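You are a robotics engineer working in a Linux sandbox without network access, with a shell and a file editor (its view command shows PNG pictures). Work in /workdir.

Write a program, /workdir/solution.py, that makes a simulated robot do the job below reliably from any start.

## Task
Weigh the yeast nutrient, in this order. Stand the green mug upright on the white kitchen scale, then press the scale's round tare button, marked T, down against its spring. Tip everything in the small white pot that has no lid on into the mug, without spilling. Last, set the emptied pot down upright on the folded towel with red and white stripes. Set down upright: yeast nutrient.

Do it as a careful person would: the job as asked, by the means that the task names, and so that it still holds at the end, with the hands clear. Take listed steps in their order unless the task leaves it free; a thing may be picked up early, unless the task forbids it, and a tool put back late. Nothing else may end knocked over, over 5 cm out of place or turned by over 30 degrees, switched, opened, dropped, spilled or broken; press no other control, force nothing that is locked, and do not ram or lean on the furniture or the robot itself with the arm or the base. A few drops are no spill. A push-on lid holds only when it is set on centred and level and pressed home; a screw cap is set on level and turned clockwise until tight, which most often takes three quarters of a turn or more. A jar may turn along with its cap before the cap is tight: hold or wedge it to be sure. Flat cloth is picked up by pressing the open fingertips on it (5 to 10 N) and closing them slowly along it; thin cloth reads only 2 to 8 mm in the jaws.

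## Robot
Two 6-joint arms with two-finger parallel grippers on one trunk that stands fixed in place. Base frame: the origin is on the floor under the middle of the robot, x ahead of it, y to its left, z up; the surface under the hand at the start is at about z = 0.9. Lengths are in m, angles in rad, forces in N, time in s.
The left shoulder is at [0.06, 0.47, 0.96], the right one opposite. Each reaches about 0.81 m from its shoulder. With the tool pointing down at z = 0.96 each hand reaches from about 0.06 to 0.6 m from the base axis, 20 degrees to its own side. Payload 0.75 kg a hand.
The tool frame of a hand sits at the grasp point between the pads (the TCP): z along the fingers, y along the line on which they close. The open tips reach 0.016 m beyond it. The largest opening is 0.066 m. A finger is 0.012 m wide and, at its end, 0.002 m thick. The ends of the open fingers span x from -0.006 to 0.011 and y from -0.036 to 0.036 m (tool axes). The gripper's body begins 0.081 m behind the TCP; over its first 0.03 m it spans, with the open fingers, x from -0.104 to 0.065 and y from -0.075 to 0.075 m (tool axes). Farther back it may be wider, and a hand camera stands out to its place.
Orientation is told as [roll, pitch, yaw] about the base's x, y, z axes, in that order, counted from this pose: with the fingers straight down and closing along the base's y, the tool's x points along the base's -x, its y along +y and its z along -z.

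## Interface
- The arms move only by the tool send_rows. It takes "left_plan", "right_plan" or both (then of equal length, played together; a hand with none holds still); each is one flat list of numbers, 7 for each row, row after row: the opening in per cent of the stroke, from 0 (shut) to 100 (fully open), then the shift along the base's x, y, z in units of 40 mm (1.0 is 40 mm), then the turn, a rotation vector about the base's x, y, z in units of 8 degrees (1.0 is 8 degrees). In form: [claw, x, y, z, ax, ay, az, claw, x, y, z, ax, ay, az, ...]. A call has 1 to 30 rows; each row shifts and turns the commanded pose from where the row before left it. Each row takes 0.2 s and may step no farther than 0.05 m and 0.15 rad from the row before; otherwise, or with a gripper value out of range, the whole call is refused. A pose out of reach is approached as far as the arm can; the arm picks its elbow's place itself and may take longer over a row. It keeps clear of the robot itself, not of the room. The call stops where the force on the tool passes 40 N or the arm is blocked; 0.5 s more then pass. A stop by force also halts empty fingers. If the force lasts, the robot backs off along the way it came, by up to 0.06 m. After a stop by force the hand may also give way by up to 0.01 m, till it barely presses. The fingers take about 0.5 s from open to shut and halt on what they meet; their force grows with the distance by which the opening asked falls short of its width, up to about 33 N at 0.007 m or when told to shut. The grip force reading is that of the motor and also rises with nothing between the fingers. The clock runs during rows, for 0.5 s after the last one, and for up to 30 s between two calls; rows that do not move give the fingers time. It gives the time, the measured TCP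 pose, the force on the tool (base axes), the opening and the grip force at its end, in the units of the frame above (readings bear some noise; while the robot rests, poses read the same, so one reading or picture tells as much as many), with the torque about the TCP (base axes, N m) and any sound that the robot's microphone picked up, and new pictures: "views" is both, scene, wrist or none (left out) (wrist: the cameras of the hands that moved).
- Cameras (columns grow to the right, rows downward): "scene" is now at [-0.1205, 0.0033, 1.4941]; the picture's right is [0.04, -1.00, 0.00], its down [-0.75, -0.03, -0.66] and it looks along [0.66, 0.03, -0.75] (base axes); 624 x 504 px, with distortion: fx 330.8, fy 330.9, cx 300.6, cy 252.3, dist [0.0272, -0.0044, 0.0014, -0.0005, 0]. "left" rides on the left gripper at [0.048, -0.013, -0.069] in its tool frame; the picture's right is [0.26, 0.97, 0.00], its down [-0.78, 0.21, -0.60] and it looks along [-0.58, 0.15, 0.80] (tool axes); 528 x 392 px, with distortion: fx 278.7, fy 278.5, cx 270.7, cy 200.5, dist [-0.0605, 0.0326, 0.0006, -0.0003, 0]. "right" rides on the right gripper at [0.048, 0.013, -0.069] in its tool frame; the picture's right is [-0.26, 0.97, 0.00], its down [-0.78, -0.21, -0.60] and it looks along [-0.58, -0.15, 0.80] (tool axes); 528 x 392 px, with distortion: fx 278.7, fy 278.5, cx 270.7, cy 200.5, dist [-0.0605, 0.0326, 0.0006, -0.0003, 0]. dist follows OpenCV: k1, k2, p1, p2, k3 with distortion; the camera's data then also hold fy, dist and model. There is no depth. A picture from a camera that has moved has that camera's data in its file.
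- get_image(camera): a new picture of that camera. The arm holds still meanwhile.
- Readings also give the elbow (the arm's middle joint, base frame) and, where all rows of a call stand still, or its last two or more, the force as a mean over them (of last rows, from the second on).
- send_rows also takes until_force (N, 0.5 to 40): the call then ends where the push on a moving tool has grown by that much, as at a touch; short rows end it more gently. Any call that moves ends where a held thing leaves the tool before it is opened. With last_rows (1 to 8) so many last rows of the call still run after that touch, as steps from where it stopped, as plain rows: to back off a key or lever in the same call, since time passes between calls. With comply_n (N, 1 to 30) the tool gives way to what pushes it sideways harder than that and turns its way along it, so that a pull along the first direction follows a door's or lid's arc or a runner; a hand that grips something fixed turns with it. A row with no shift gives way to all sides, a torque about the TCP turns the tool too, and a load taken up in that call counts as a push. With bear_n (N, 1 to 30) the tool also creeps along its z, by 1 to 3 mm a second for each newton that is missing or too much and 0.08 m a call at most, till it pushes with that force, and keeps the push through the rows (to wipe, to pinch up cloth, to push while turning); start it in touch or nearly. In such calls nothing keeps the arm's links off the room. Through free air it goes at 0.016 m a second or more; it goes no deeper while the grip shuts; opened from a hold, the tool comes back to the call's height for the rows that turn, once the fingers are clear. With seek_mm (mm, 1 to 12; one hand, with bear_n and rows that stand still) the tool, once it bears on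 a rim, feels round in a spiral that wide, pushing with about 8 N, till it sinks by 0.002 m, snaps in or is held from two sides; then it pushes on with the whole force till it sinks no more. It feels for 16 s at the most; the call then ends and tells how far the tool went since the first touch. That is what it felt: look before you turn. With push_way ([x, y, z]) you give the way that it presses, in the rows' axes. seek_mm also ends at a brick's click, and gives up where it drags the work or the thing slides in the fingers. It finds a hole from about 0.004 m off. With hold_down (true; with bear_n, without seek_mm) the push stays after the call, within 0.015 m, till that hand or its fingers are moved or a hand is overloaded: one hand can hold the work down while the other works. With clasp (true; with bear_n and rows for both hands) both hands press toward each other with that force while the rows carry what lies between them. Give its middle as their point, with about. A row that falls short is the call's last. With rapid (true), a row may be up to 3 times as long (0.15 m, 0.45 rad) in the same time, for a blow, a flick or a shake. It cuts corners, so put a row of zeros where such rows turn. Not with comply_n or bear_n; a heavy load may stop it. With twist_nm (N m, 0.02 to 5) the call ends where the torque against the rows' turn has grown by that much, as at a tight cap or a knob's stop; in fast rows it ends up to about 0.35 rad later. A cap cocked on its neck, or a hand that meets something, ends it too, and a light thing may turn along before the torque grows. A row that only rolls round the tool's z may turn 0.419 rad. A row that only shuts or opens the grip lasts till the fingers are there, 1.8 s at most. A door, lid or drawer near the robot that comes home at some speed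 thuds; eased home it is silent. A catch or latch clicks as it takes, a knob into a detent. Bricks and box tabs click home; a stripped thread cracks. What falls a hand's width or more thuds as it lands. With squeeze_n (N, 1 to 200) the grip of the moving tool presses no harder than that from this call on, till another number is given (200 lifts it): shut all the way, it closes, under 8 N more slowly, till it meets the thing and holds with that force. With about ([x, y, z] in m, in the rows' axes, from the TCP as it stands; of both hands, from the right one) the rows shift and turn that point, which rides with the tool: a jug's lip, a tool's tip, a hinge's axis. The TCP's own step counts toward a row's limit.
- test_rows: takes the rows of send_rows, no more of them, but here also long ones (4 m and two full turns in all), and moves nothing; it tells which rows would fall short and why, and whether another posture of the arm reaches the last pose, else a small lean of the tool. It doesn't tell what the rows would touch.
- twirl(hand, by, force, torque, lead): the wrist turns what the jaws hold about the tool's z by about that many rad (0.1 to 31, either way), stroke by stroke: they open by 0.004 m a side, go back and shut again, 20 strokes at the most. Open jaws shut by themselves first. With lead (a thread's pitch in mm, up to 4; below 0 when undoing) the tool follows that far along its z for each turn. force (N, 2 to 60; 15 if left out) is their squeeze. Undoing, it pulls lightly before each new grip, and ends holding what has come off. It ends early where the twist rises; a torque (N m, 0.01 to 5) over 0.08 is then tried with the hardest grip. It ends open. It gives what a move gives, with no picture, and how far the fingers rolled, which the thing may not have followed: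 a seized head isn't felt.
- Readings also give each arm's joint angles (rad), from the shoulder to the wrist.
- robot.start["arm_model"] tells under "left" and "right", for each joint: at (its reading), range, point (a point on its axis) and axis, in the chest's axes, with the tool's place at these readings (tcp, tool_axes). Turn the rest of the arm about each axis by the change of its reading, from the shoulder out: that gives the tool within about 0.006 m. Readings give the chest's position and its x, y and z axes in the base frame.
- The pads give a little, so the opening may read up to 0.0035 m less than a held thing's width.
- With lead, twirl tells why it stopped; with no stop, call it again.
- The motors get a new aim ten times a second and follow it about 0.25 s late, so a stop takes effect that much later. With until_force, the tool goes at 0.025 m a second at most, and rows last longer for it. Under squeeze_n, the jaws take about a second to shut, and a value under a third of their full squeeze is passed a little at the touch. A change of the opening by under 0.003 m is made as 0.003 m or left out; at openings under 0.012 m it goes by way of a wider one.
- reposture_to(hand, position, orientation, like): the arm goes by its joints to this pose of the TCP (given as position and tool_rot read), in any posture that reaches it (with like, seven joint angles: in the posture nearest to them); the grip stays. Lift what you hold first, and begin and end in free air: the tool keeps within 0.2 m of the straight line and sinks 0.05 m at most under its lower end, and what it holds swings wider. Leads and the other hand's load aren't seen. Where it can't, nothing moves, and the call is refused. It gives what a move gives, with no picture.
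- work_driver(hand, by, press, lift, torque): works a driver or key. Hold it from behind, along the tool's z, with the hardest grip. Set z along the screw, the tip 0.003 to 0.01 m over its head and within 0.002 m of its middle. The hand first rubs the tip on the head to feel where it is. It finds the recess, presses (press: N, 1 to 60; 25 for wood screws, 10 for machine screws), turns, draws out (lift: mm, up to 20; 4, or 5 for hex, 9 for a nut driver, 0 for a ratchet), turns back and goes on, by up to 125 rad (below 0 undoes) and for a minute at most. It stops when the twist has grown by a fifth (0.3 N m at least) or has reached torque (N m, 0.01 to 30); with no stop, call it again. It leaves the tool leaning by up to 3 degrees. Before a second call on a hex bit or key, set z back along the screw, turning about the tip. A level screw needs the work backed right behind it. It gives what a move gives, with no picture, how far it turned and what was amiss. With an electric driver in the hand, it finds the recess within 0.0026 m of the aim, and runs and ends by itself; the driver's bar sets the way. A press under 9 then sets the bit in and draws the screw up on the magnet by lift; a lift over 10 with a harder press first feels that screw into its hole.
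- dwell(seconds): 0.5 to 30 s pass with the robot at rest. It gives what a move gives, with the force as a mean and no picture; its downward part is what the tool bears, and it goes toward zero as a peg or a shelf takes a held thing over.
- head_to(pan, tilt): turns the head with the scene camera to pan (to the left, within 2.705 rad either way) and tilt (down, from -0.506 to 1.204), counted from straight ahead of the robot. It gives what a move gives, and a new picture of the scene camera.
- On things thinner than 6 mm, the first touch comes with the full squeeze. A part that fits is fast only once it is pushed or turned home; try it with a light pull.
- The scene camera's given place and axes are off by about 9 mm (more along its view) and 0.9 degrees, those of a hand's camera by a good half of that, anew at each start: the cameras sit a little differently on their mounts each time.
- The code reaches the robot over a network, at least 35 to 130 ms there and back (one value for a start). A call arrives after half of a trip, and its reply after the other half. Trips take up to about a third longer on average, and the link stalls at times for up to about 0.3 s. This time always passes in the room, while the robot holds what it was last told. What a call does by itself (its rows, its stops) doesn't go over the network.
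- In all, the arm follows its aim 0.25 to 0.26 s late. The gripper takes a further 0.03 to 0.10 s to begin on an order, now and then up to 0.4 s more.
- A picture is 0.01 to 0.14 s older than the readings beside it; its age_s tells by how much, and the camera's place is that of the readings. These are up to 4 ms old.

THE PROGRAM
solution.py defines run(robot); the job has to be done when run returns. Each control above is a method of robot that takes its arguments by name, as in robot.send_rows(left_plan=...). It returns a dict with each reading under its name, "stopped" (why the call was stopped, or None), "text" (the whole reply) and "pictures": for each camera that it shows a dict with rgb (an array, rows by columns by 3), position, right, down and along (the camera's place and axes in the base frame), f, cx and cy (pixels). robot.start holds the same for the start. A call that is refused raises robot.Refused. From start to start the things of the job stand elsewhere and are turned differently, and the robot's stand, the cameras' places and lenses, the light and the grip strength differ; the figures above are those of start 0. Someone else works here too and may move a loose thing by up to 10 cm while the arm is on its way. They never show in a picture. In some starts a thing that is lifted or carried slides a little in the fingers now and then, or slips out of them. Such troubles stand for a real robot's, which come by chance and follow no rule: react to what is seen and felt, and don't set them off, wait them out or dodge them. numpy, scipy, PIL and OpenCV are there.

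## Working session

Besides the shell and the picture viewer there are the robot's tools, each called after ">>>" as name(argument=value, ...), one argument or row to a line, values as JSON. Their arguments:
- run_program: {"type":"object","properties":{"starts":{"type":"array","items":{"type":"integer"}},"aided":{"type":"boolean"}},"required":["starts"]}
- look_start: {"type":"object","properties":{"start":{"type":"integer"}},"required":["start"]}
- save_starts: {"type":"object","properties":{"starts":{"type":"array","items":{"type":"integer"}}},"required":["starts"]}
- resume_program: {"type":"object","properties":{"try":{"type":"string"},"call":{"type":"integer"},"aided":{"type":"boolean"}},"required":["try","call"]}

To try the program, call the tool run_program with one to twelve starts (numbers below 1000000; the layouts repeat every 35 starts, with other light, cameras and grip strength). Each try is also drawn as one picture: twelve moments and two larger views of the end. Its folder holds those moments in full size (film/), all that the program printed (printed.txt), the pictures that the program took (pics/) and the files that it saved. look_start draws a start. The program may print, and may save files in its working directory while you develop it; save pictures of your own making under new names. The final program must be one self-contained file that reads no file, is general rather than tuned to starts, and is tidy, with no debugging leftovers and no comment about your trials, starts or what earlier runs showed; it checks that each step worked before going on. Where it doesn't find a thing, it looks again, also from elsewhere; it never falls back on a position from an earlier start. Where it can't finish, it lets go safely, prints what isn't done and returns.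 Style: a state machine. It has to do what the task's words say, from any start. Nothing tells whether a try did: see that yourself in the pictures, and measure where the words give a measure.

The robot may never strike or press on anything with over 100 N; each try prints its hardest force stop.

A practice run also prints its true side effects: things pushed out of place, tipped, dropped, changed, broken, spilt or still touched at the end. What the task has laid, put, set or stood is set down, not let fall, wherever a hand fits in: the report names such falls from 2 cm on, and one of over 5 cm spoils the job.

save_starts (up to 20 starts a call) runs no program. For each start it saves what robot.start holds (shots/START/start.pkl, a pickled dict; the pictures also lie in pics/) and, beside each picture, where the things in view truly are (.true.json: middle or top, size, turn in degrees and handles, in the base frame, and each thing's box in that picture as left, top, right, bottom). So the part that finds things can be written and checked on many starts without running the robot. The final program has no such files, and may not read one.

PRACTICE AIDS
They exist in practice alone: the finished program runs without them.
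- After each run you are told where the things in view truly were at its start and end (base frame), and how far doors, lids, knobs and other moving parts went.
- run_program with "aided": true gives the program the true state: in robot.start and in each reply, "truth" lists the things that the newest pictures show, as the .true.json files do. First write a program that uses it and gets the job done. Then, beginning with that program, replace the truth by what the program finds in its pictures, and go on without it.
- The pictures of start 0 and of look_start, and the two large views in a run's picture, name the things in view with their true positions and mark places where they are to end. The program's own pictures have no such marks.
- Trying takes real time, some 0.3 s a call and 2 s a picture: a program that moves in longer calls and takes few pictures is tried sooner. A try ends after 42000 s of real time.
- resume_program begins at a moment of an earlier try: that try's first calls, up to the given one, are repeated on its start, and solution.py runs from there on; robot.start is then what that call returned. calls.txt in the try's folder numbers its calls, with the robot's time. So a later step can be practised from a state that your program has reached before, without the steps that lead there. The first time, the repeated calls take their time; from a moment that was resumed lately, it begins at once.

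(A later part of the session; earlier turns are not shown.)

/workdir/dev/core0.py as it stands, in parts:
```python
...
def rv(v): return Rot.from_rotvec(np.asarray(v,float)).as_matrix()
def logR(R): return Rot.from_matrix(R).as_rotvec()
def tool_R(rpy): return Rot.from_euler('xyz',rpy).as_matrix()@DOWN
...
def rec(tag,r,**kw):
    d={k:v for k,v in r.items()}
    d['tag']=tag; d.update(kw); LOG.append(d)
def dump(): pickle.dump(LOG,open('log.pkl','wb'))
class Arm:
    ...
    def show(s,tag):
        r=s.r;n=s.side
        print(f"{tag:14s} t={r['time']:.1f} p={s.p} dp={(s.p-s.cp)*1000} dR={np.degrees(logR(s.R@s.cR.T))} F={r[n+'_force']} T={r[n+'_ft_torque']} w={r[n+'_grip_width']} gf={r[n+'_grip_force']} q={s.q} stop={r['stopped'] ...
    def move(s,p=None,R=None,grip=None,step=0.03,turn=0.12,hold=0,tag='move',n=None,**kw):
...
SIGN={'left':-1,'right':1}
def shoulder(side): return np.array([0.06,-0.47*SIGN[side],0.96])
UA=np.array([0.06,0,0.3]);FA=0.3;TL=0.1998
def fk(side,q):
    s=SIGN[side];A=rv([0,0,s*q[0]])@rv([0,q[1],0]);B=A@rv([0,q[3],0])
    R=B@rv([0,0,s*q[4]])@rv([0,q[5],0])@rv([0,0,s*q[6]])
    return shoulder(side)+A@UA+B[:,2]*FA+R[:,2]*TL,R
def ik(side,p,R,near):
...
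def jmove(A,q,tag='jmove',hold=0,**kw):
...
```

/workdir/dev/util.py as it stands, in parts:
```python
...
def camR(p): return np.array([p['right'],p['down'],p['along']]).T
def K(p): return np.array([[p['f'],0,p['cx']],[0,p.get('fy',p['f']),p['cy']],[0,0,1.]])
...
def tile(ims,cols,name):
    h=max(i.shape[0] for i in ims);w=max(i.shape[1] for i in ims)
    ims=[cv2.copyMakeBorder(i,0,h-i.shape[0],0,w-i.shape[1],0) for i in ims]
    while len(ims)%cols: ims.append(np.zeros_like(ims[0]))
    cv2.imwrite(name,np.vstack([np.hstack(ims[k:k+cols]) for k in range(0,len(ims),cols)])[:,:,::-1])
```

View /workdir/dev/z.png

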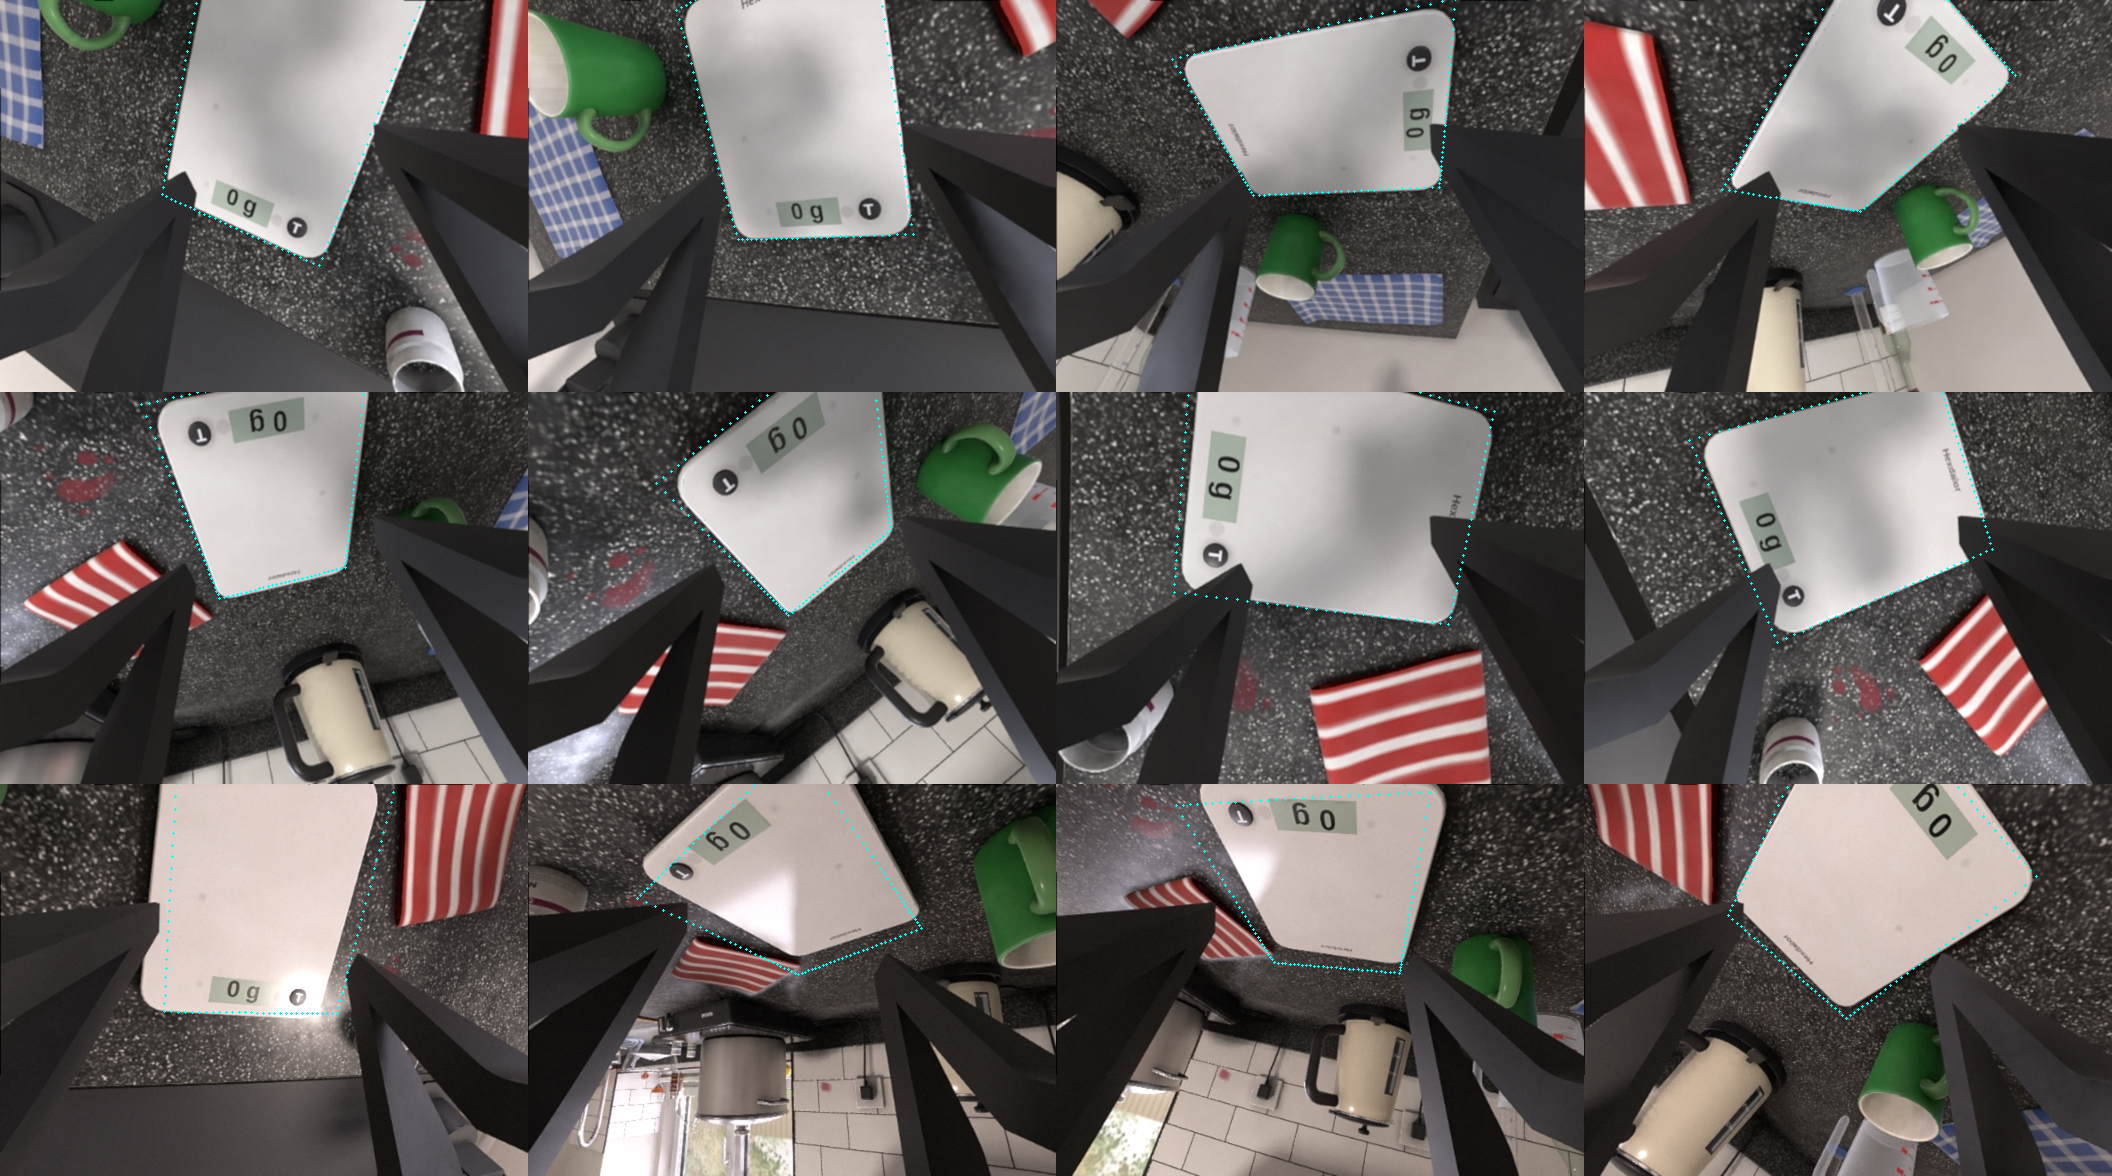

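```bash
cd /workdir/dev; cat > ba.py <<'E'
from util import *
import sys
from scipy.optimize import least_squares
from scipy.sparse import lil_matrix
def rays(p,uv):
    n=cv2.undistortPoints(np.asarray(uv,float).reshape(-1,1,2),K(p),np.array(p['dist'],float))[:,0]
    return np.c_[n,np.ones(len(n))]
def rect(p,C,R,x0,y0,nx,ny,res,z):
    X,Y=np.meshgrid(x0+np.arange(nx)*res,y0+np.arange(ny)*res,indexing='ij')
    c=(np.stack([X,Y,np.full_like(X,z)],-1)-C)@R
    ok=c[...,2]>0.02
    x=c[...,0]/np.maximum(c[...,2],0.02);y=c[...,1]/np.maximum(c[...,2],0.02)
    r2=x*x+y*y;k1,k2,p1,p2,k3=p['dist'];f=1+k1*r2+k2*r2*r2
    u=p['f']*(x*f+2*p1*x*y+p2*(r2+2*x*x))+p['cx'];v=p['fy']*(y*f+p1*(r2+2*y*y)+2*p2*x*y)+p['cy']
    h,w=p['rgb'].shape[:2]
    ok&=(r2<2.2)&(u>2)&(v>2)&(u<w-3)&(v<h-3)
    im=cv2.remap(p['rgb'],u.astype('f4'),v.astype('f4'),cv2.INTER_CUBIC);im[~ok]=0
    return im,ok,np.stack([u,v],-1),np.linalg.norm(c,axis=-1)
def feats(p,C,R):
    im,ok,uv,dist=rect(p,C,R,0.2,-0.4,600,800,0.001,0.9)
    g=cv2.cvtColor(im,cv2.COLOR_RGB2GRAY).astype('f4')
    m=cv2.GaussianBlur(g,(0,0),8);s=np.sqrt(cv2.GaussianBlur((g-m)**2,(0,0),8))
    sat=cv2.GaussianBlur(im.max(2).astype('f4')-im.min(2),(0,0),3)
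    ok=ok&(dist**2/(C[2]-0.9)<0.9)&(sat<25)&(s>4)
    n=np.clip(128+40*(g-m)/(s+3),0,255).astype('u1')
    kp,de=cv2.SIFT_create(2500).detectAndCompute(n,cv2.erode(ok.astype('u1'),np.ones((9,9))))
    if de is None: return None
    pt=np.array([k.pt for k in kp],'f4')-0.25
    px=cv2.remap(uv.astype('f4'),pt[None,:,0],pt[None,:,1],cv2.INTER_LINEAR)[0]
    return pt,de,rays(p,px)
def onplane(C,R,r,z=0.9):
    d=r@R.T;return C+d*((z-C[2])/d[:,2:3])
def solve(V,C0,R0):
    F=[feats(p,C,R) for p,C,R in zip(V,C0,R0)]
    M=[];bf=cv2.BFMatcher()
    for i in range(len(V)):
        for j in range(i):
            if F[i] is None or F[j] is None or len(F[i][0])<20 or len(F[j][0])<20: continue
            m=[a for a,b in bf.knnMatch(F[i][1],F[j][1],2) if a.distance<0.8*b.distance]
            if len(m)<15: continue
            a=np.array([x.queryIdx for x in m]);b=np.array([x.trainIdx for x in m])
            k=np.linalg.norm(F[i][0][a]-F[j][0][b],axis=1)<70;a=a[k];b=b[k]
            if len(a)<15: continue
            H,k=cv2.findHomography(F[i][0][a],F[j][0][b],cv2.RANSAC,1.2)
            if H is None or k.sum()<15: continue
            k=np.flatnonzero(k)[::max(1,int(k.sum())//30)]
            M.append((i,j,F[i][2][a[k]],F[j][2][b[k]]))
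    return M
if __name__=='__main__':
    run=sys.argv[1]
    L=pickle.load(open(f'../runs/{run}/log.pkl','rb'))
    D=[d for d in L if d['tag']=='view'];V=[d['pictures'][d['side']] for d in D]
    C0=[p['position'] for p in V];R0=[Rot.from_matrix(camR(p)).as_matrix() for p in V]
    M=solve(V,C0,R0);n=len(V)
    print(len(M),np.bincount([m[0] for m in M]+[m[1] for m in M],minlength=n))
    def poses(x): 
        x=x.reshape(-1,6);return [c+d for c,d in zip(C0,x[:,:3])],Rot.from_rotvec(x[:,3:]).as_matrix()@np.array(R0)
    def res(x):
        C,R=poses(x)
        return np.concatenate([(onplane(C[i],R[i],a)-onplane(C[j],R[j],b))[:,:2].ravel()/0.0005/((C[i][2]+C[j][2]-1.8)/(C0[i][2]+C0[j][2]-1.8)) for i,j,a,b in M]+[(x.reshape(-1,6)/[0.02,0.02,0.02,0.1,0.1,0.1]).ravel()])
    S=lil_matrix((len(res(np.zeros(6*n))),6*n));k=0
    for i,j,a,b in M:
        S[k:k+2*len(a),6*i:6*i+6]=1;S[k:k+2*len(a),6*j:6*j+6]=1;k+=2*len(a)
    for t in range(6*n): S[k+t,t]=1
    from scipy.optimize._numdiff import approx_derivative,group_columns
    S=S.tocsr();g=group_columns(S);x=np.zeros(6*n)
    for it in range(12):
        r=res(x);J=approx_derivative(res,x,method='2-point',sparsity=(S,g),abs_step=1e-6).tocsr()
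        w=1/(1+(r/(max(1,30/2**it)))**2);w[k:]=1
        A=(J.T@J.multiply(w[:,None])).toarray();x-=np.linalg.solve(A,J.T@(w*r))
    print('med',np.median(np.abs(res(x)[:k])))
    C,R=poses(x)
    pickle.dump((C,R,M),open(f'ba_{run}.pkl','wb'))
E
for r in 004_start0 004_start35 004_start70; do time python3 ba.py $r; done
cat > a3.py <<'E'
from ba import *
run='004_start0'
L=pickle.load(open(f'../runs/{run}/log.pkl','rb'));C,R,M=pickle.load(open(f'ba_{run}.pkl','rb'))
V=[d['pictures'][d['side']] for d in L if d['tag']=='view']
S=[]
for p,c,r in zip(V,C,R):
    im,ok,_,_=rect(p,c,r,0.3,-0.11,1040,880,0.00025,0.918)
    im=im.astype('f4');im[~ok]=np.nan;S.append(im)
m=np.nan_to_num(np.nanpercentile(np.array(S)[::2],60,axis=0)).astype('u1')
cv2.imwrite('z.png',m[::-1,::-1,::-1])
E
python3 a3.py 2>/dev/null
```

```text
916 [42 43 40 43 42 43 41 34 43 40 40 41 43 43 43 41 43 43 41 39 43 43 43 43 42 42 40 43 39 43 39 41 42 42 40 42 39 43 43 42 42 42 43 43]
med 0.28903437378551433
902 [43 43 38 43 41 41 39 33 42 36 37 42 43 41 43 39 43 43 42 40 43 43 43 43 40 41 41 42 37 43 37 38 42 42 37 42 41 43 41 42 42 43 43 43]
med 0.33711207492407447
891 [42 43 42 43 38 42 41 34 42 36 39 41 43 42 43 35 43 43 43 39 43 43 41 40 37 40 40 40 35 43 38 41 41 40 40 41 40 41 41 37 38 43 42 43]
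med 0.3254241750902722
real	0m57.352s
user	1m14.514s
sys	0m0.763s

real	0m58.143s
user	1m13.085s
sys	0m0.926s

real	0m53.641s
user	1m8.412s
sys	0m0.774s
```

View /workdir/dev/z.png

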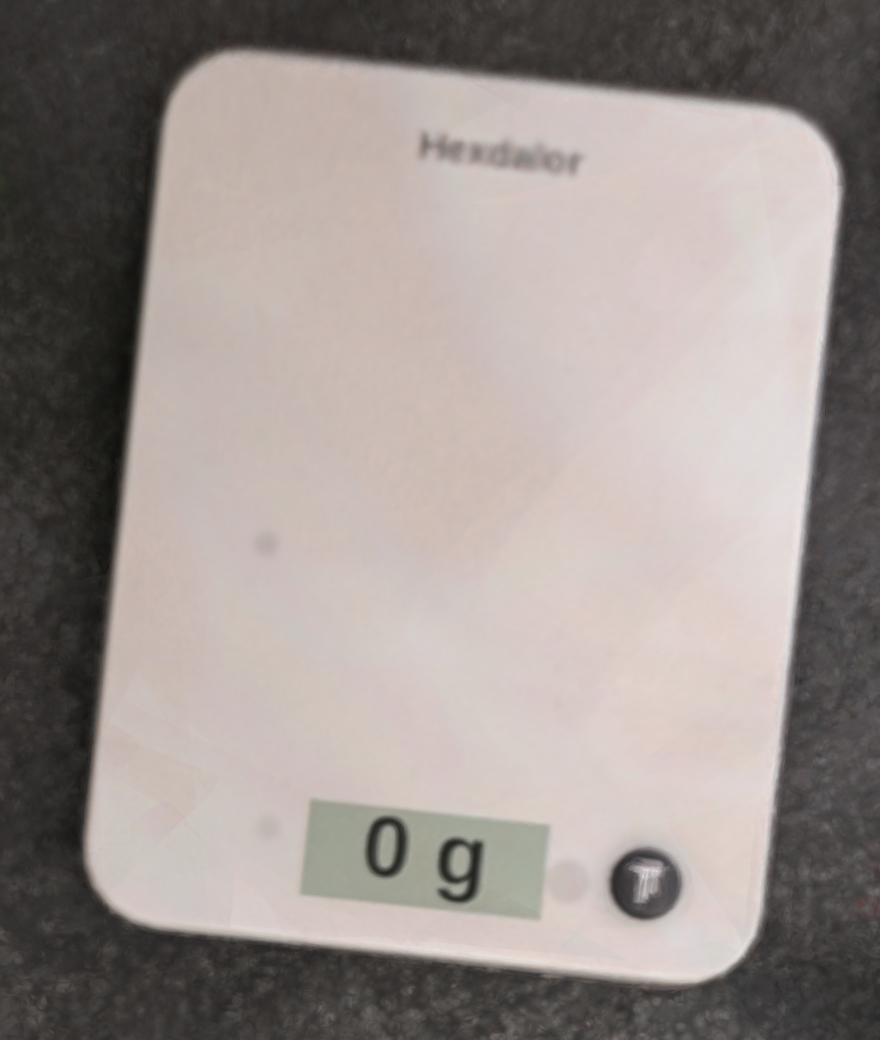

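```bash
cd /workdir/dev; cat > gauge.py <<'E'
from ba import *
import warnings;warnings.simplefilter('ignore')
def sd(P,h=(0.11,0.085),r=0.02):
    q=np.abs(P)-np.array(h)+r
    return np.linalg.norm(np.maximum(q,0),axis=1)+np.minimum(q.max(1),0)-r
for run in sys.argv[1:]:
    L=pickle.load(open(f'../runs/{run}/log.pkl','rb'));C,R,M=pickle.load(open(f'ba_{run}.pkl','rb'));C=np.array(C)
    V=[d['pictures'][d['side']] for d in L if d['tag']=='view']
    for it in range(3):
        S=[]
        for p,c,r in zip(V,C,R):
            im,ok,_,_=rect(p,c,r,0.28,-0.13,600,520,0.0005,0.918)
            im=im.astype('f4');im[~ok]=np.nan;S.append(im)
        S=np.array(S);S=np.where(np.isnan(S),0,S)
        m=np.sort(S,axis=0)[int(len(S)*0.62)].astype('u1')
        g=m[...,1];mask=(g>130).astype('u1')
        c=max(cv2.findContours(mask,cv2.RETR_EXTERNAL,cv2.CHAIN_APPROX_NONE)[0],key=cv2.contourArea)[:,0]
        P=np.c_[0.28+c[:,1]*0.0005,-0.13+c[:,0]*0.0005]
        def T(x,P): return (P-[0.43,0])@rv([0,0,x[2]])[:2,:2].T*(1+x[3])+x[:2]
        x=least_squares(lambda x:sd(T(x,P))+0.00025,np.zeros(4),loss='soft_l1',f_scale=0.0005).x
        print(run,x)
        C=np.c_[T(x,C[:,:2])+[0.43,0],0.9+(C[:,2]-0.9)*(1+x[3])];R=rv([0,0,x[2]])@R
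    d=(m[...,1].astype(int)-m[...,0]>4).astype('u1')&mask
    n,lab,st,ce=cv2.connectedComponentsWithStats(d);k=1+st[1:,4].argmax();print('display x',0.28+(st[k,1]+np.array([-0.5,st[k,3]-0.5]))*0.0005,'y',-0.13+(st[k,0]+np.array([-0.5,st[k,2]-0.5]))*0.0005)
    pickle.dump((C,R,M),open(f'gt_{run}.pkl','wb'))
E
python3 gauge.py 004_start0 004_start35 004_start70
cat > a4.py <<'E'
from util import *
from scipy.optimize import least_squares
exec(open('core0.py').read())
def fkx(side,q):
    s=SIGN[side];ax=[];pt=[]
    A=rv([0,0,s*q[0]]);ax+=[np.array([0,0,s]),A[:,1]];pt+=[shoulder(side)]*2
    A=A@rv([0,q[1],0]);E=shoulder(side)+A@UA;ax+=[A[:,1]];pt+=[E];B=A@rv([0,q[3],0]);W=E+B[:,2]*FA
    ax+=[s*B[:,2]];pt+=[W];B=B@rv([0,0,s*q[4]]);ax+=[B[:,1]];pt+=[W];B=B@rv([0,q[5],0]);ax+=[s*B[:,2]];pt+=[W]
    return np.array(ax),np.array(pt),E,W
for run in ['004_start0','004_start35','004_start70']:
    L=pickle.load(open(f'../runs/{run}/log.pkl','rb'));C,R,M=pickle.load(open(f'gt_{run}.pkl','rb'))
    D=[d for d in L if d['tag']=='view']
    for side in('right','left'):
        rows=[]
        for d,c,r in zip(D,C,R):
            if d['side']!=side: continue
            p=d['pictures'][side];q=np.array(d[side+'_joint angles']);P=np.array(d[side+'_position']);Rt=tool_R(d[side+'_tool_rot'])
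            dR=r@camR(p).T
            tcp=c+dR@(P-p['position'])
            ax,pt,E,W=fkx(side,q)
            J=np.vstack([np.cross(ax,P-pt).T,ax.T])
            e=np.r_[tcp-P,logR(dR)]
            rows.append((e,J,Rt,q,fk(side,q)[0]-P,P,E,W,ax,pt))
        e=np.array([r[0] for r in rows])
        print(run,side,'rms pos',np.sqrt((e[:,:3]**2).sum(1).mean())*1000,'rot',np.degrees(np.sqrt((e[:,3:]**2).sum(1).mean())),'fk-read',np.abs([r[4] for r in rows]).max()*1000)
        w=np.r_[[1000]*3,[57.3*3]*3]
        def design(r,mode):
            e,J,Rt,q,_,P,E,W,ax,pt=r
            cols=[J,np.block([[Rt,np.zeros((3,3))],[np.zeros((3,3)),Rt]])[:,:5]]
            if mode:
                tq=np.array([np.dot(a,np.cross(x-o,[0,0,-1])) for a,o,x in zip(ax,pt,[P,P,P,P-0.1*Rt[:,2],P-0.1*Rt[:,2],P-0.1*Rt[:,2]-0.02*Rt[:,0]])])
                cols.append((J*tq)[:,1:])
            return np.hstack(cols)
        for mode in(0,1):
            A=np.vstack([design(r,mode)*w[:,None] for r in rows]);b=(e*w).ravel()
            x=np.linalg.lstsq(A,b,rcond=None)[0];res=(b-A@x).reshape(-1,6)/w
            print('  joints',np.degrees(x[:6]).round(2),'mount',(x[6:9]*1000).round(1),np.degrees(x[9:11]).round(2),'flex',np.degrees(x[11:]).round(1),'res',(res[:,:3].std(0)*1000).round(1),np.degrees(res[:,3:].std(0)).round(2))
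E
python3 a4.py
```

```text
004_start0 [-0.0013  0.006   0.1083 -0.0025]
004_start0 [0.     0.     0.0006 0.    ]
004_start0 [-0.     -0.     -0.0007  0.    ]
display x [0.3323 0.3543] y [-0.0073  0.0152]
004_start35 [-0.0023  0.0062  0.1094 -0.0046]
004_start35 [ 0.0001  0.0001 -0.      0.0004]
004_start35 [ 0.     -0.0001  0.0007 -0.0004]
display x [0.3323 0.3558] y [-0.0297  0.0088]
004_start70 [-0.0011  0.0061  0.0913  0.0423]
004_start70 [-0.0003  0.      0.0001 -0.0035]
004_start70 [0.     0.0001 0.0001 0.0004]
display x [0.3843 0.5258] y [-0.0853 -0.0373]
004_start0 right rms pos 4.138942958297639 rot 0.9007128220045075 fk-read 1.137462363564934
  joints [-0.3   0.01  0.15  0.58 -0.06 -1.1 ] mount [ 1.8 -3.  -2.4] [0.   0.22] flex [] res [0.1 0.3 0.2] [0.04 0.07 0.02]
  joints [-0.31  0.1   0.13  0.59 -0.07 -1.1 ] mount [ 1.8 -3.  -2.7] [0.   0.23] flex [-0.1  0.1 -2.  -1.1  1.3] res [0.2 0.2 0.2] [0.04 0.04 0.02]
004_start0 left rms pos 7.080422429881431 rot 4.422923528194028 fk-read 0.9053331532395958
  joints [ 1.29 -0.39  0.61 -2.44 -1.94  5.15] mount [-0.4  4.6  1.6] [ 0.27 -0.65] flex [] res [0.2 0.8 0.4] [0.08 0.15 0.07]
  joints [ 1.28 -0.92  1.23 -2.39 -1.94  5.13] mount [-0.5  4.6  2.4] [ 0.23 -0.64] flex [ 0.8 -1.6  4.4  1.   1.6] res [0.3 0.7 0.2] [0.15 0.07 0.06]
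004_start35 right rms pos 3.1632475874896477 rot 1.2716241016693886 fk-read 0.894553937155429
  joints [-0.31  0.26 -0.22  0.6   0.04 -1.56] mount [2.2 0.9 0.5] [0.03 0.17] flex [] res [0.2 0.5 0.4] [0.04 0.07 0.04]
  joints [-0.32  0.47 -0.74  0.62  0.08 -1.57] mount [ 2.3  0.9 -0. ] [0.03 0.19] flex [-0.3  1.4 -3.5 -2.5  2. ] res [0.2 0.4 0.2] [0.07 0.04 0.04]
004_start35 left rms pos 8.215201485620051 rot 3.5947240604346087 fk-read 0.9448887968583897
  joints [ 1.42 -0.43  0.69 -2.49 -1.99  4.27] mount [ 2.2 -2.3  0.8] [-0.45 -0.29] flex [] res [0.3 0.9 0.5] [0.1  0.18 0.09]
  joints [ 1.41 -0.82  1.84 -2.45 -2.09  4.26] mount [ 2.1 -2.3  1.6] [-0.49 -0.28] flex [ 0.5 -3.   4.4  4.4  1.5] res [0.3 0.8 0.3] [0.17 0.09 0.07]
004_start70 right rms pos 7.977336448516181 rot 1.4461078568368286 fk-read 0.9835687387349523
  joints [-0.36  0.13 -0.02  0.61  0.02 -1.73] mount [ 4.   2.9 -7.4] [-0.18  0.31] flex [] res [0.2 0.3 0.2] [0.05 0.07 0.03]
  joints [-0.36  0.22 -0.24  0.62  0.01 -1.73] mount [ 4.1  2.9 -7.7] [-0.18  0.33] flex [-0.1  0.6 -2.3 -0.4  0.9] res [0.2 0.3 0.2] [0.07 0.05 0.03]
004_start70 left rms pos 16.386878986725883 rot 3.8238873876928885 fk-read 0.8907133317190286
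  joints [ 1.35 -0.56  0.79 -2.41 -1.96  4.71] mount [  4.3  -1.5 -13.8] [-0.31 -0.02] flex [] res [0.2 0.8 0.6] [0.09 0.18 0.08]
  joints [ 1.34 -1.14  1.97 -2.36 -2.09  4.7 ] mount [  4.2  -1.5 -12.8] [-0.35 -0.  ] flex [ 0.9 -3.1  5.   5.5  0.1] res [0.3 0.7 0.4] [0.15 0.08 0.06]
```

```bash
cd /workdir; sed -i 's/^        print(f"{tag:14s}/        open("trace.txt","a").write(f"{tag:14s}/; s/stop={r\[.stopped.\]}")$/stop={r['"'"'stopped'"'"']}\\n")/' dev/core0.py; grep -n 'trace.txt' dev/core0.py | cut -c1-80
cat > dev/e3.py <<'E'
def run(robot):
    rec('start',robot.start)
    rng=np.random.default_rng(7)
    for side in ('right','left'):
        A=Arm(robot,side);home=A.q.copy()
        for base in ([0.5,-0.1,0,1.5,0.3,1.0,0],[0.8,0.25,0,1.15,0.5,0.8,1.0],[0.8,0.55,0,0.75,-0.6,0.7,-1.]):
            q=np.array(base,float)
            jmove(A,q,tag='big')
            for k in range(30):
                d=rng.normal(0,1,7)*rng.choice([0.006,0.02,0.04])-0.25*(q-base);d[2]=0
                q=q+d
                jmove(A,q,tag='small',hold=int(rng.choice([0,0,2])))
                if k%6==5: jmove(A,q,tag='still')
        jmove(A,home)
    dump()
E
cat dev/core0.py dev/e3.py > solution.py
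```

```text
28:        open("trace.txt","a").write(f"{tag:14s} t={r['time']:.1f} p={s.p} dp=
```

>>> run_program(
  starts=[12],
)

```text
start 12: the program ran to its end; ended at 277 s after 218 calls; force stops 0; side effects: none; picture: runs/005_start12/film.png
truly, at the start (base frame, m): mug middle [0.578, 0.162, 0.947], turned -79.0 degrees; kitchen scale pan top [0.548, 0.0, 0.918], turned -90.0 degrees; kitchen scale tare button middle [0.444, -0.055, 0.919], slid to -0.0 (shut 0.0, open 0.002); yeast nutrient pot middle [0.359, -0.189, 0.93], turned -137.0 degrees; folded tea towel middle [0.576, -0.266, 0.908], turned -26.0 degrees; tea towel middle [0.55, 0.432, 0.903], its own corners [[0.375, 0.534, 0.901], [0.378, 0.529, 0.903], [0.384, 0.531, 0.904], [0.389, 0.531, 0.906]], 26% lying open
truly, at the end (base frame, m): mug middle [0.578, 0.162, 0.947], turned -79.0 degrees; kitchen scale pan top [0.548, 0.0, 0.918], turned -90.0 degrees; kitchen scale tare button middle [0.444, -0.055, 0.919], slid to -0.0 (shut 0.0, open 0.002); yeast nutrient pot middle [0.359, -0.189, 0.93], turned -137.0 degrees; folded tea towel middle [0.576, -0.266, 0.908], turned -26.0 degrees; tea towel middle [0.55, 0.432, 0.903], its own corners [[0.375, 0.534, 0.901], [0.378, 0.529, 0.903], [0.384, 0.531, 0.904], [0.389, 0.531, 0.906]], 26% lying open
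truly, parts that move: kitchen scale tare button slides from 0 (shut) to 2 (open) mm: -0 at the start, -0 to -0 on the way, -0 at the end; narrow top drawer slides from 0 (shut) to 420 (open) mm: 0 at the start, 0 to 0 on the way, 0 at the end; kettle switch turns from 0 (shut) to 14 (open) degrees: 0 at the start, 0 to 0 on the way, 0 at the end; kettle lid turns from 0 (shut) to 82 (open) degrees: -0 at the start, -0 to -0 on the way, -0 at the end
```

```bash
cd /workdir/dev; cat > plot.py <<'E'
import numpy as np,cv2
def plot(series,w=620,h=260,title='',scatter=False):
    im=np.full((h,w,3),255,'u1')
    xs=np.concatenate([s[0] for s in series]);ys=np.concatenate([s[1] for s in series])
    x0,x1,y0,y1=xs.min(),xs.max()+1e-9,ys.min(),ys.max()+1e-9
    f=lambda x,y:(int(45+(x-x0)/(x1-x0)*(w-55)),int(h-18-(y-y0)/(y1-y0)*(h-36)))
    if y0<0<y1: cv2.line(im,f(x0,0),f(x1,0),(200,200,200))
    if x0<0<x1: cv2.line(im,f(0,y0),f(0,y1),(200,200,200))
    for (x,y),c in zip(series,[(220,0,0),(0,0,220),(0,150,0),(200,120,0),(150,0,150),(0,150,150)]):
        P=[f(a,b) for a,b in zip(x,y)]
        for p in P: cv2.circle(im,p,2,c,-1)
        if not scatter:
            for a,b in zip(P,P[1:]): cv2.line(im,a,b,c)
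    for t,p in((f'{y1:.3g}',(0,22)),(f'{y0:.3g}',(0,h-18)),(f'{x0:.3g}',(40,h-3)),(f'{x1:.3g}',(w-45,h-3)),(title,(100,12))): cv2.putText(im,t,p,0,0.4,(0,0,0))
    return im
E
cat > a5.py <<'E'
from util import *
from plot import plot
from scipy.optimize import least_squares
exec(open('core0.py').read())
L=pickle.load(open('../runs/005_start12/log.pkl','rb'))[1:]
def resid(x):
    global UA,FA,TL
    UA=np.array([x[0],0,x[1]]);FA=x[2];TL=x[3]
    return np.concatenate([np.r_[(fk(d['side'],d[d['side']+'_joint angles'])[0]-d[d['side']+'_position'])*1000,logR(fk(d['side'],d[d['side']+'_joint angles'])[1]@tool_R(d[d['side']+'_tool_rot']).T)*100] for d in L])
s=least_squares(resid,[0.06,0.3,0.3,0.2]);print(s.x,s.fun.reshape(-1,6).std(0),s.fun.reshape(-1,6).mean(0))
resid([0.06,0.3,0.3,0.1998])
ims=[]
for j in (0,1,3,4,5,6):
    S=[]
    for side in('right','left'):
        D=[d for d in L if d['side']==side]
        q=np.array([d[side+'_joint angles'] for d in D]);c=np.array([d['cq'] for d in D])
        k=np.array([d['tag']=='small' for d in D])[1:]
        S.append((np.degrees(c[1:,j]-q[:-1,j])[k],np.degrees(q[1:,j]-c[1:,j])[k]))
    ims.append(plot(S,title=f'joint {j}: err vs (cmd - prev q)',scatter=True))
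tile(ims,3,'z.png')
E
python3 a5.py
```

```text
[0.0597 0.3    0.3    0.1996] [0.3013 0.3238 0.4179 0.1231 0.1166 0.1331] [ 0.0041  0.0012  0.0064  0.0038 -0.0107 -0.0049]
```

View /workdir/dev/z.png

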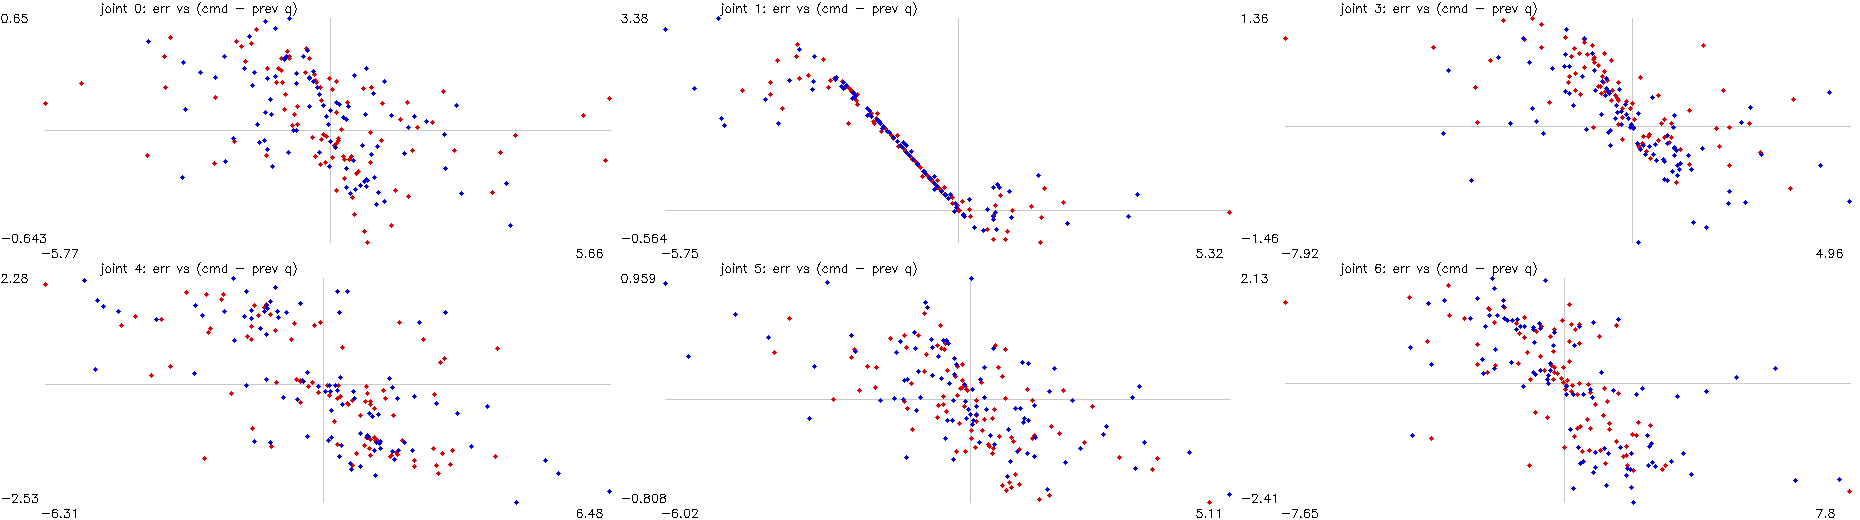

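```bash
cd /workdir/dev; cat > a6.py <<'E'
from util import *
from plot import plot
from scipy.optimize import least_squares
exec(open('core0.py').read())
UA=np.array([0.0597,0,0.3]);TL=0.1996
J=[0,1,3,4,5,6]
def lever(side,q):
    s=SIGN[side];S=shoulder(side)
    A=rv([0,0,s*q[0]])@rv([0,q[1],0]);E=S+A@UA;B=A@rv([0,q[3],0]);W=E+B[:,2]*FA
    B2=B@rv([0,0,s*q[4]]);B3=B2@rv([0,q[5],0]);R=B3@rv([0,0,s*q[6]])
    ax=np.array([[0,0,s],A[:,1],A[:,1],s*B[:,2],B2[:,1],s*B3[:,2]]);g=np.array([0,0,-1.])
    f=lambda v:ax@np.cross(v,g)
    return np.array([f(E-S)*[0,1,0,0,0,0],f(W-E)*[0,1,1,0,0,0],f(R[:,2])*0.1,f(-R[:,0])*0.1]).T
data=[]
for run in ['005_start12','004_start0','004_start35','004_start70']:
    L=pickle.load(open(f'../runs/{run}/log.pkl','rb'))
    for side in('right','left'):
        D=[d for d in L[1:] if d['side']==side and 'cq' in d]
        for a,b in zip(D,D[1:]):
            if b['tag']=='jmove': continue
            cq=ik(side,b['cp'],b['cR'],b['cq'])
            data.append((np.array(a[side+'_joint angles'])[J],np.array(b[side+'_joint angles'])[J],cq[J],lever(side,cq),run,side,b['tag'],cq))
q0,q1,c,lv=[np.array([d[k] for d in data]) for k in range(4)]
ims=[];main=np.array([d[4]=='005_start12' for d in data])
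for j in range(6):
    def pred(x):
        t=lv[:,j]@x[:4];b=x[4]+x[5]*np.abs(t)
        return np.clip(q0[:,j],c[:,j]+t+x[6]-b,c[:,j]+t+x[6]+b)
    s=least_squares(lambda x:np.r_[np.degrees(pred(x)-q1[:,j])[main],x*1,x[6]*50],[0.01,0.01,0.01,0.0,0.008,0.1,0],loss='soft_l1',f_scale=0.2)
    r=np.degrees(q1[:,j]-pred(s.x))
    print(j,s.x,r[main].std(),r[~main].std(),np.degrees(q1-c)[main,j].std())
    i=np.arange(len(r))
    ims.append(plot([(i,np.degrees(q1-c)[:,j]),(i,r)],scatter=True,title=str(j)))
tile(ims,3,'z.png')
E
python3 a6.py
```

```text
0 [0.     0.     0.     0.     0.0036 0.     0.0012] 0.20879213295133406 0.23623098026102074 0.2699647202874946
1 [ 0.0497  0.      0.182  -0.0609  0.013   0.352   0.0002] 0.12966248660401772 0.40378784145590324 0.8774842759427058
2 [ 0.      0.0311 -0.1213  0.1171  0.007   0.205  -0.0003] 0.32955638213711963 0.7636530186734298 0.5390186199144495
3 [ 0.      0.     -0.0214 -0.2858  0.0036 -0.0445  0.0003] 0.289607893936498 0.5939031964503234 1.2211515715493706
4 [ 0.      0.      0.0025 -0.1266  0.0051 -0.1426  0.0044] 0.24702058929905382 0.5288819355596699 0.36524918195551836
5 [ 0.      0.      0.      0.2507  0.0063 -0.1065 -0.0016] 0.3087837735648543 0.4159855955826882 1.1152859758667695
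```

View /workdir/dev/z.png

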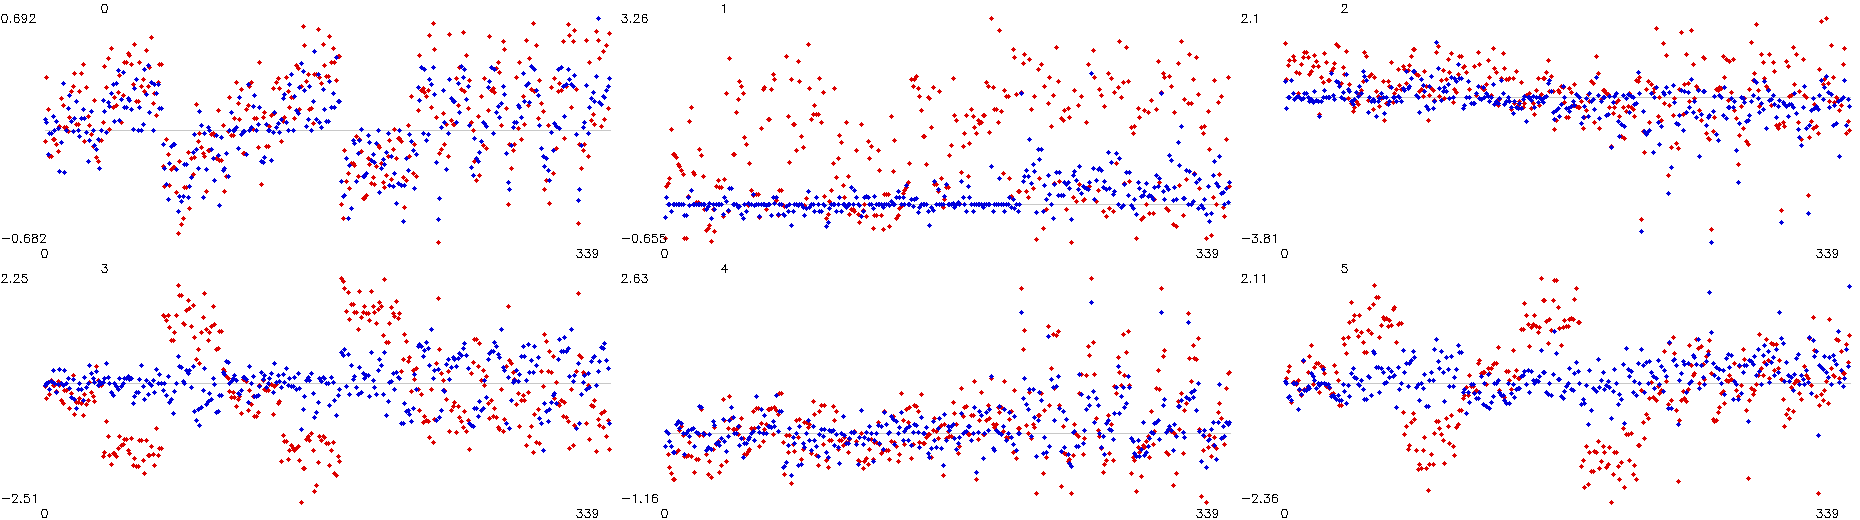

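```bash
cd /workdir/dev; cat > a7.py <<'E'
from util import *
from plot import plot
from scipy.optimize import least_squares
src=open('a6.py').read();exec(src[:src.index('data=[]')])
def jac(side,q):
    p0,R0=fk(side,q);C=[]
    for j in J:
        d=q.copy();d[j]+=1e-5;p,R=fk(side,d);C.append(np.r_[p-p0,logR(R@R0.T)]/1e-5)
    return np.array(C).T
data=[];keys=[]
for run in ['005_start12','004_start0','004_start35','004_start70']:
    L=pickle.load(open(f'../runs/{run}/log.pkl','rb'))
    for side in('right','left'):
        keys.append((run,side,L[0][side+'_position'],L[0][side+'_tool_rot']))
        D=[d for d in L[1:] if d['side']==side and 'cq' in d]
        for a,b in zip(D,D[1:]):
            if b['tag']=='jmove': continue
            cq=ik(side,b['cp'],b['cR'],b['cq'])
            B=np.eye(6);B[3:,3:]=b['cR']
            data.append((np.array(a[side+'_joint angles'])[J],np.array(b[side+'_joint angles'])[J],cq[J],lever(side,cq),np.linalg.solve(jac(side,cq),B),len(keys)-1,b['tag']!='still'))
q0,q1,c,lv,G,key,mv=[np.array([d[k] for d in data]) for k in range(7)]
def pred(x):
    P=x[:42].reshape(6,7);o=x[42:].reshape(-1,6)[key]
    cc=c+np.einsum('nij,nj->ni',G,o)
    t=np.einsum('njk,jk->nj',lv,P[:,:4]);b=P[:,4]+P[:,5]*np.abs(t)
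    return np.clip(q0,cc+t-b,cc+t+b),cc
x0=np.r_[np.tile([0.01,0.01,0.01,0.0,0.008,0.1,0],6),np.zeros(48)]
s=least_squares(lambda x:np.r_[(np.degrees(pred(x)[0]-q1))[mv].ravel(),x*0.5],x0,loss='soft_l1',f_scale=0.2)
print(s.x[:42].reshape(6,7))
for k,o in zip(keys,s.x[42:].reshape(-1,6)): print(k,o)
p,cc=pred(s.x);r=np.degrees(q1-p);print(r[key<2].std(0),r[key>=2].std(0))
i=np.arange(len(r))
tile([plot([(i,np.degrees(q1-cc)[:,j]),(i,r[:,j])],scatter=True,title=str(j)) for j in range(6)],3,'z.png')
E
python3 a7.py
```

```text
[[ 0.      0.      0.      0.      0.0026 -0.      0.    ]
 [ 0.0581  0.0445  0.0175  0.0115  0.0074  0.5383 -0.    ]
 [-0.      0.0239  0.0757 -0.0202  0.015  -0.6491 -0.    ]
 [ 0.      0.      0.068   0.0338  0.0028 -0.0031  0.    ]
 [ 0.     -0.     -0.0151  0.0159  0.004   0.1832  0.    ]
 [-0.      0.     -0.     -0.0227  0.0038 -0.3148  0.    ]]
('005_start12', 'right', [0.3006, -0.4696, 1.1583], [0.003, 0.005, -0.003]) [-0.001  -0.0005  0.0039  0.0011 -0.011  -0.001 ]
('005_start12', 'left', [0.3008, 0.4702, 1.158], [0.0, 0.007, -0.002]) [-0.0004  0.0002  0.0042  0.0005 -0.0111  0.0009]
('004_start0', 'right', [0.3003, -0.47, 1.1586], [-0.002, 0.005, -0.003]) [-0.0008  0.0008  0.0039 -0.0023 -0.0124 -0.0024]
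('004_start0', 'left', [0.3003, 0.4698, 1.1579], [0.002, 0.009, 0.002]) [-0.0001 -0.0001  0.0031 -0.0001 -0.0138  0.001 ]
('004_start35', 'right', [0.3002, -0.4702, 1.1586], [-0.002, 0.005, -0.004]) [-0.0004  0.0007  0.0033 -0.0017 -0.0131 -0.0007]
('004_start35', 'left', [0.3002, 0.4698, 1.1577], [0.002, 0.009, 0.001]) [-0.0005  0.0001  0.0031  0.0012 -0.014  -0.0008]
('004_start70', 'right', [0.3001, -0.4703, 1.1583], [-0.002, 0.005, -0.003]) [-0.001   0.0008  0.0036 -0.0005 -0.0136  0.0002]
('004_start70', 'left', [0.3004, 0.4697, 1.1577], [0.002, 0.009, 0.002]) [-0.0007  0.0005  0.0033 -0.0009 -0.0135  0.0004]
[0.107  0.1112 0.274  0.2531 0.2355 0.2605] [0.1362 0.2225 0.4143 0.1612 0.286  0.2169]
```

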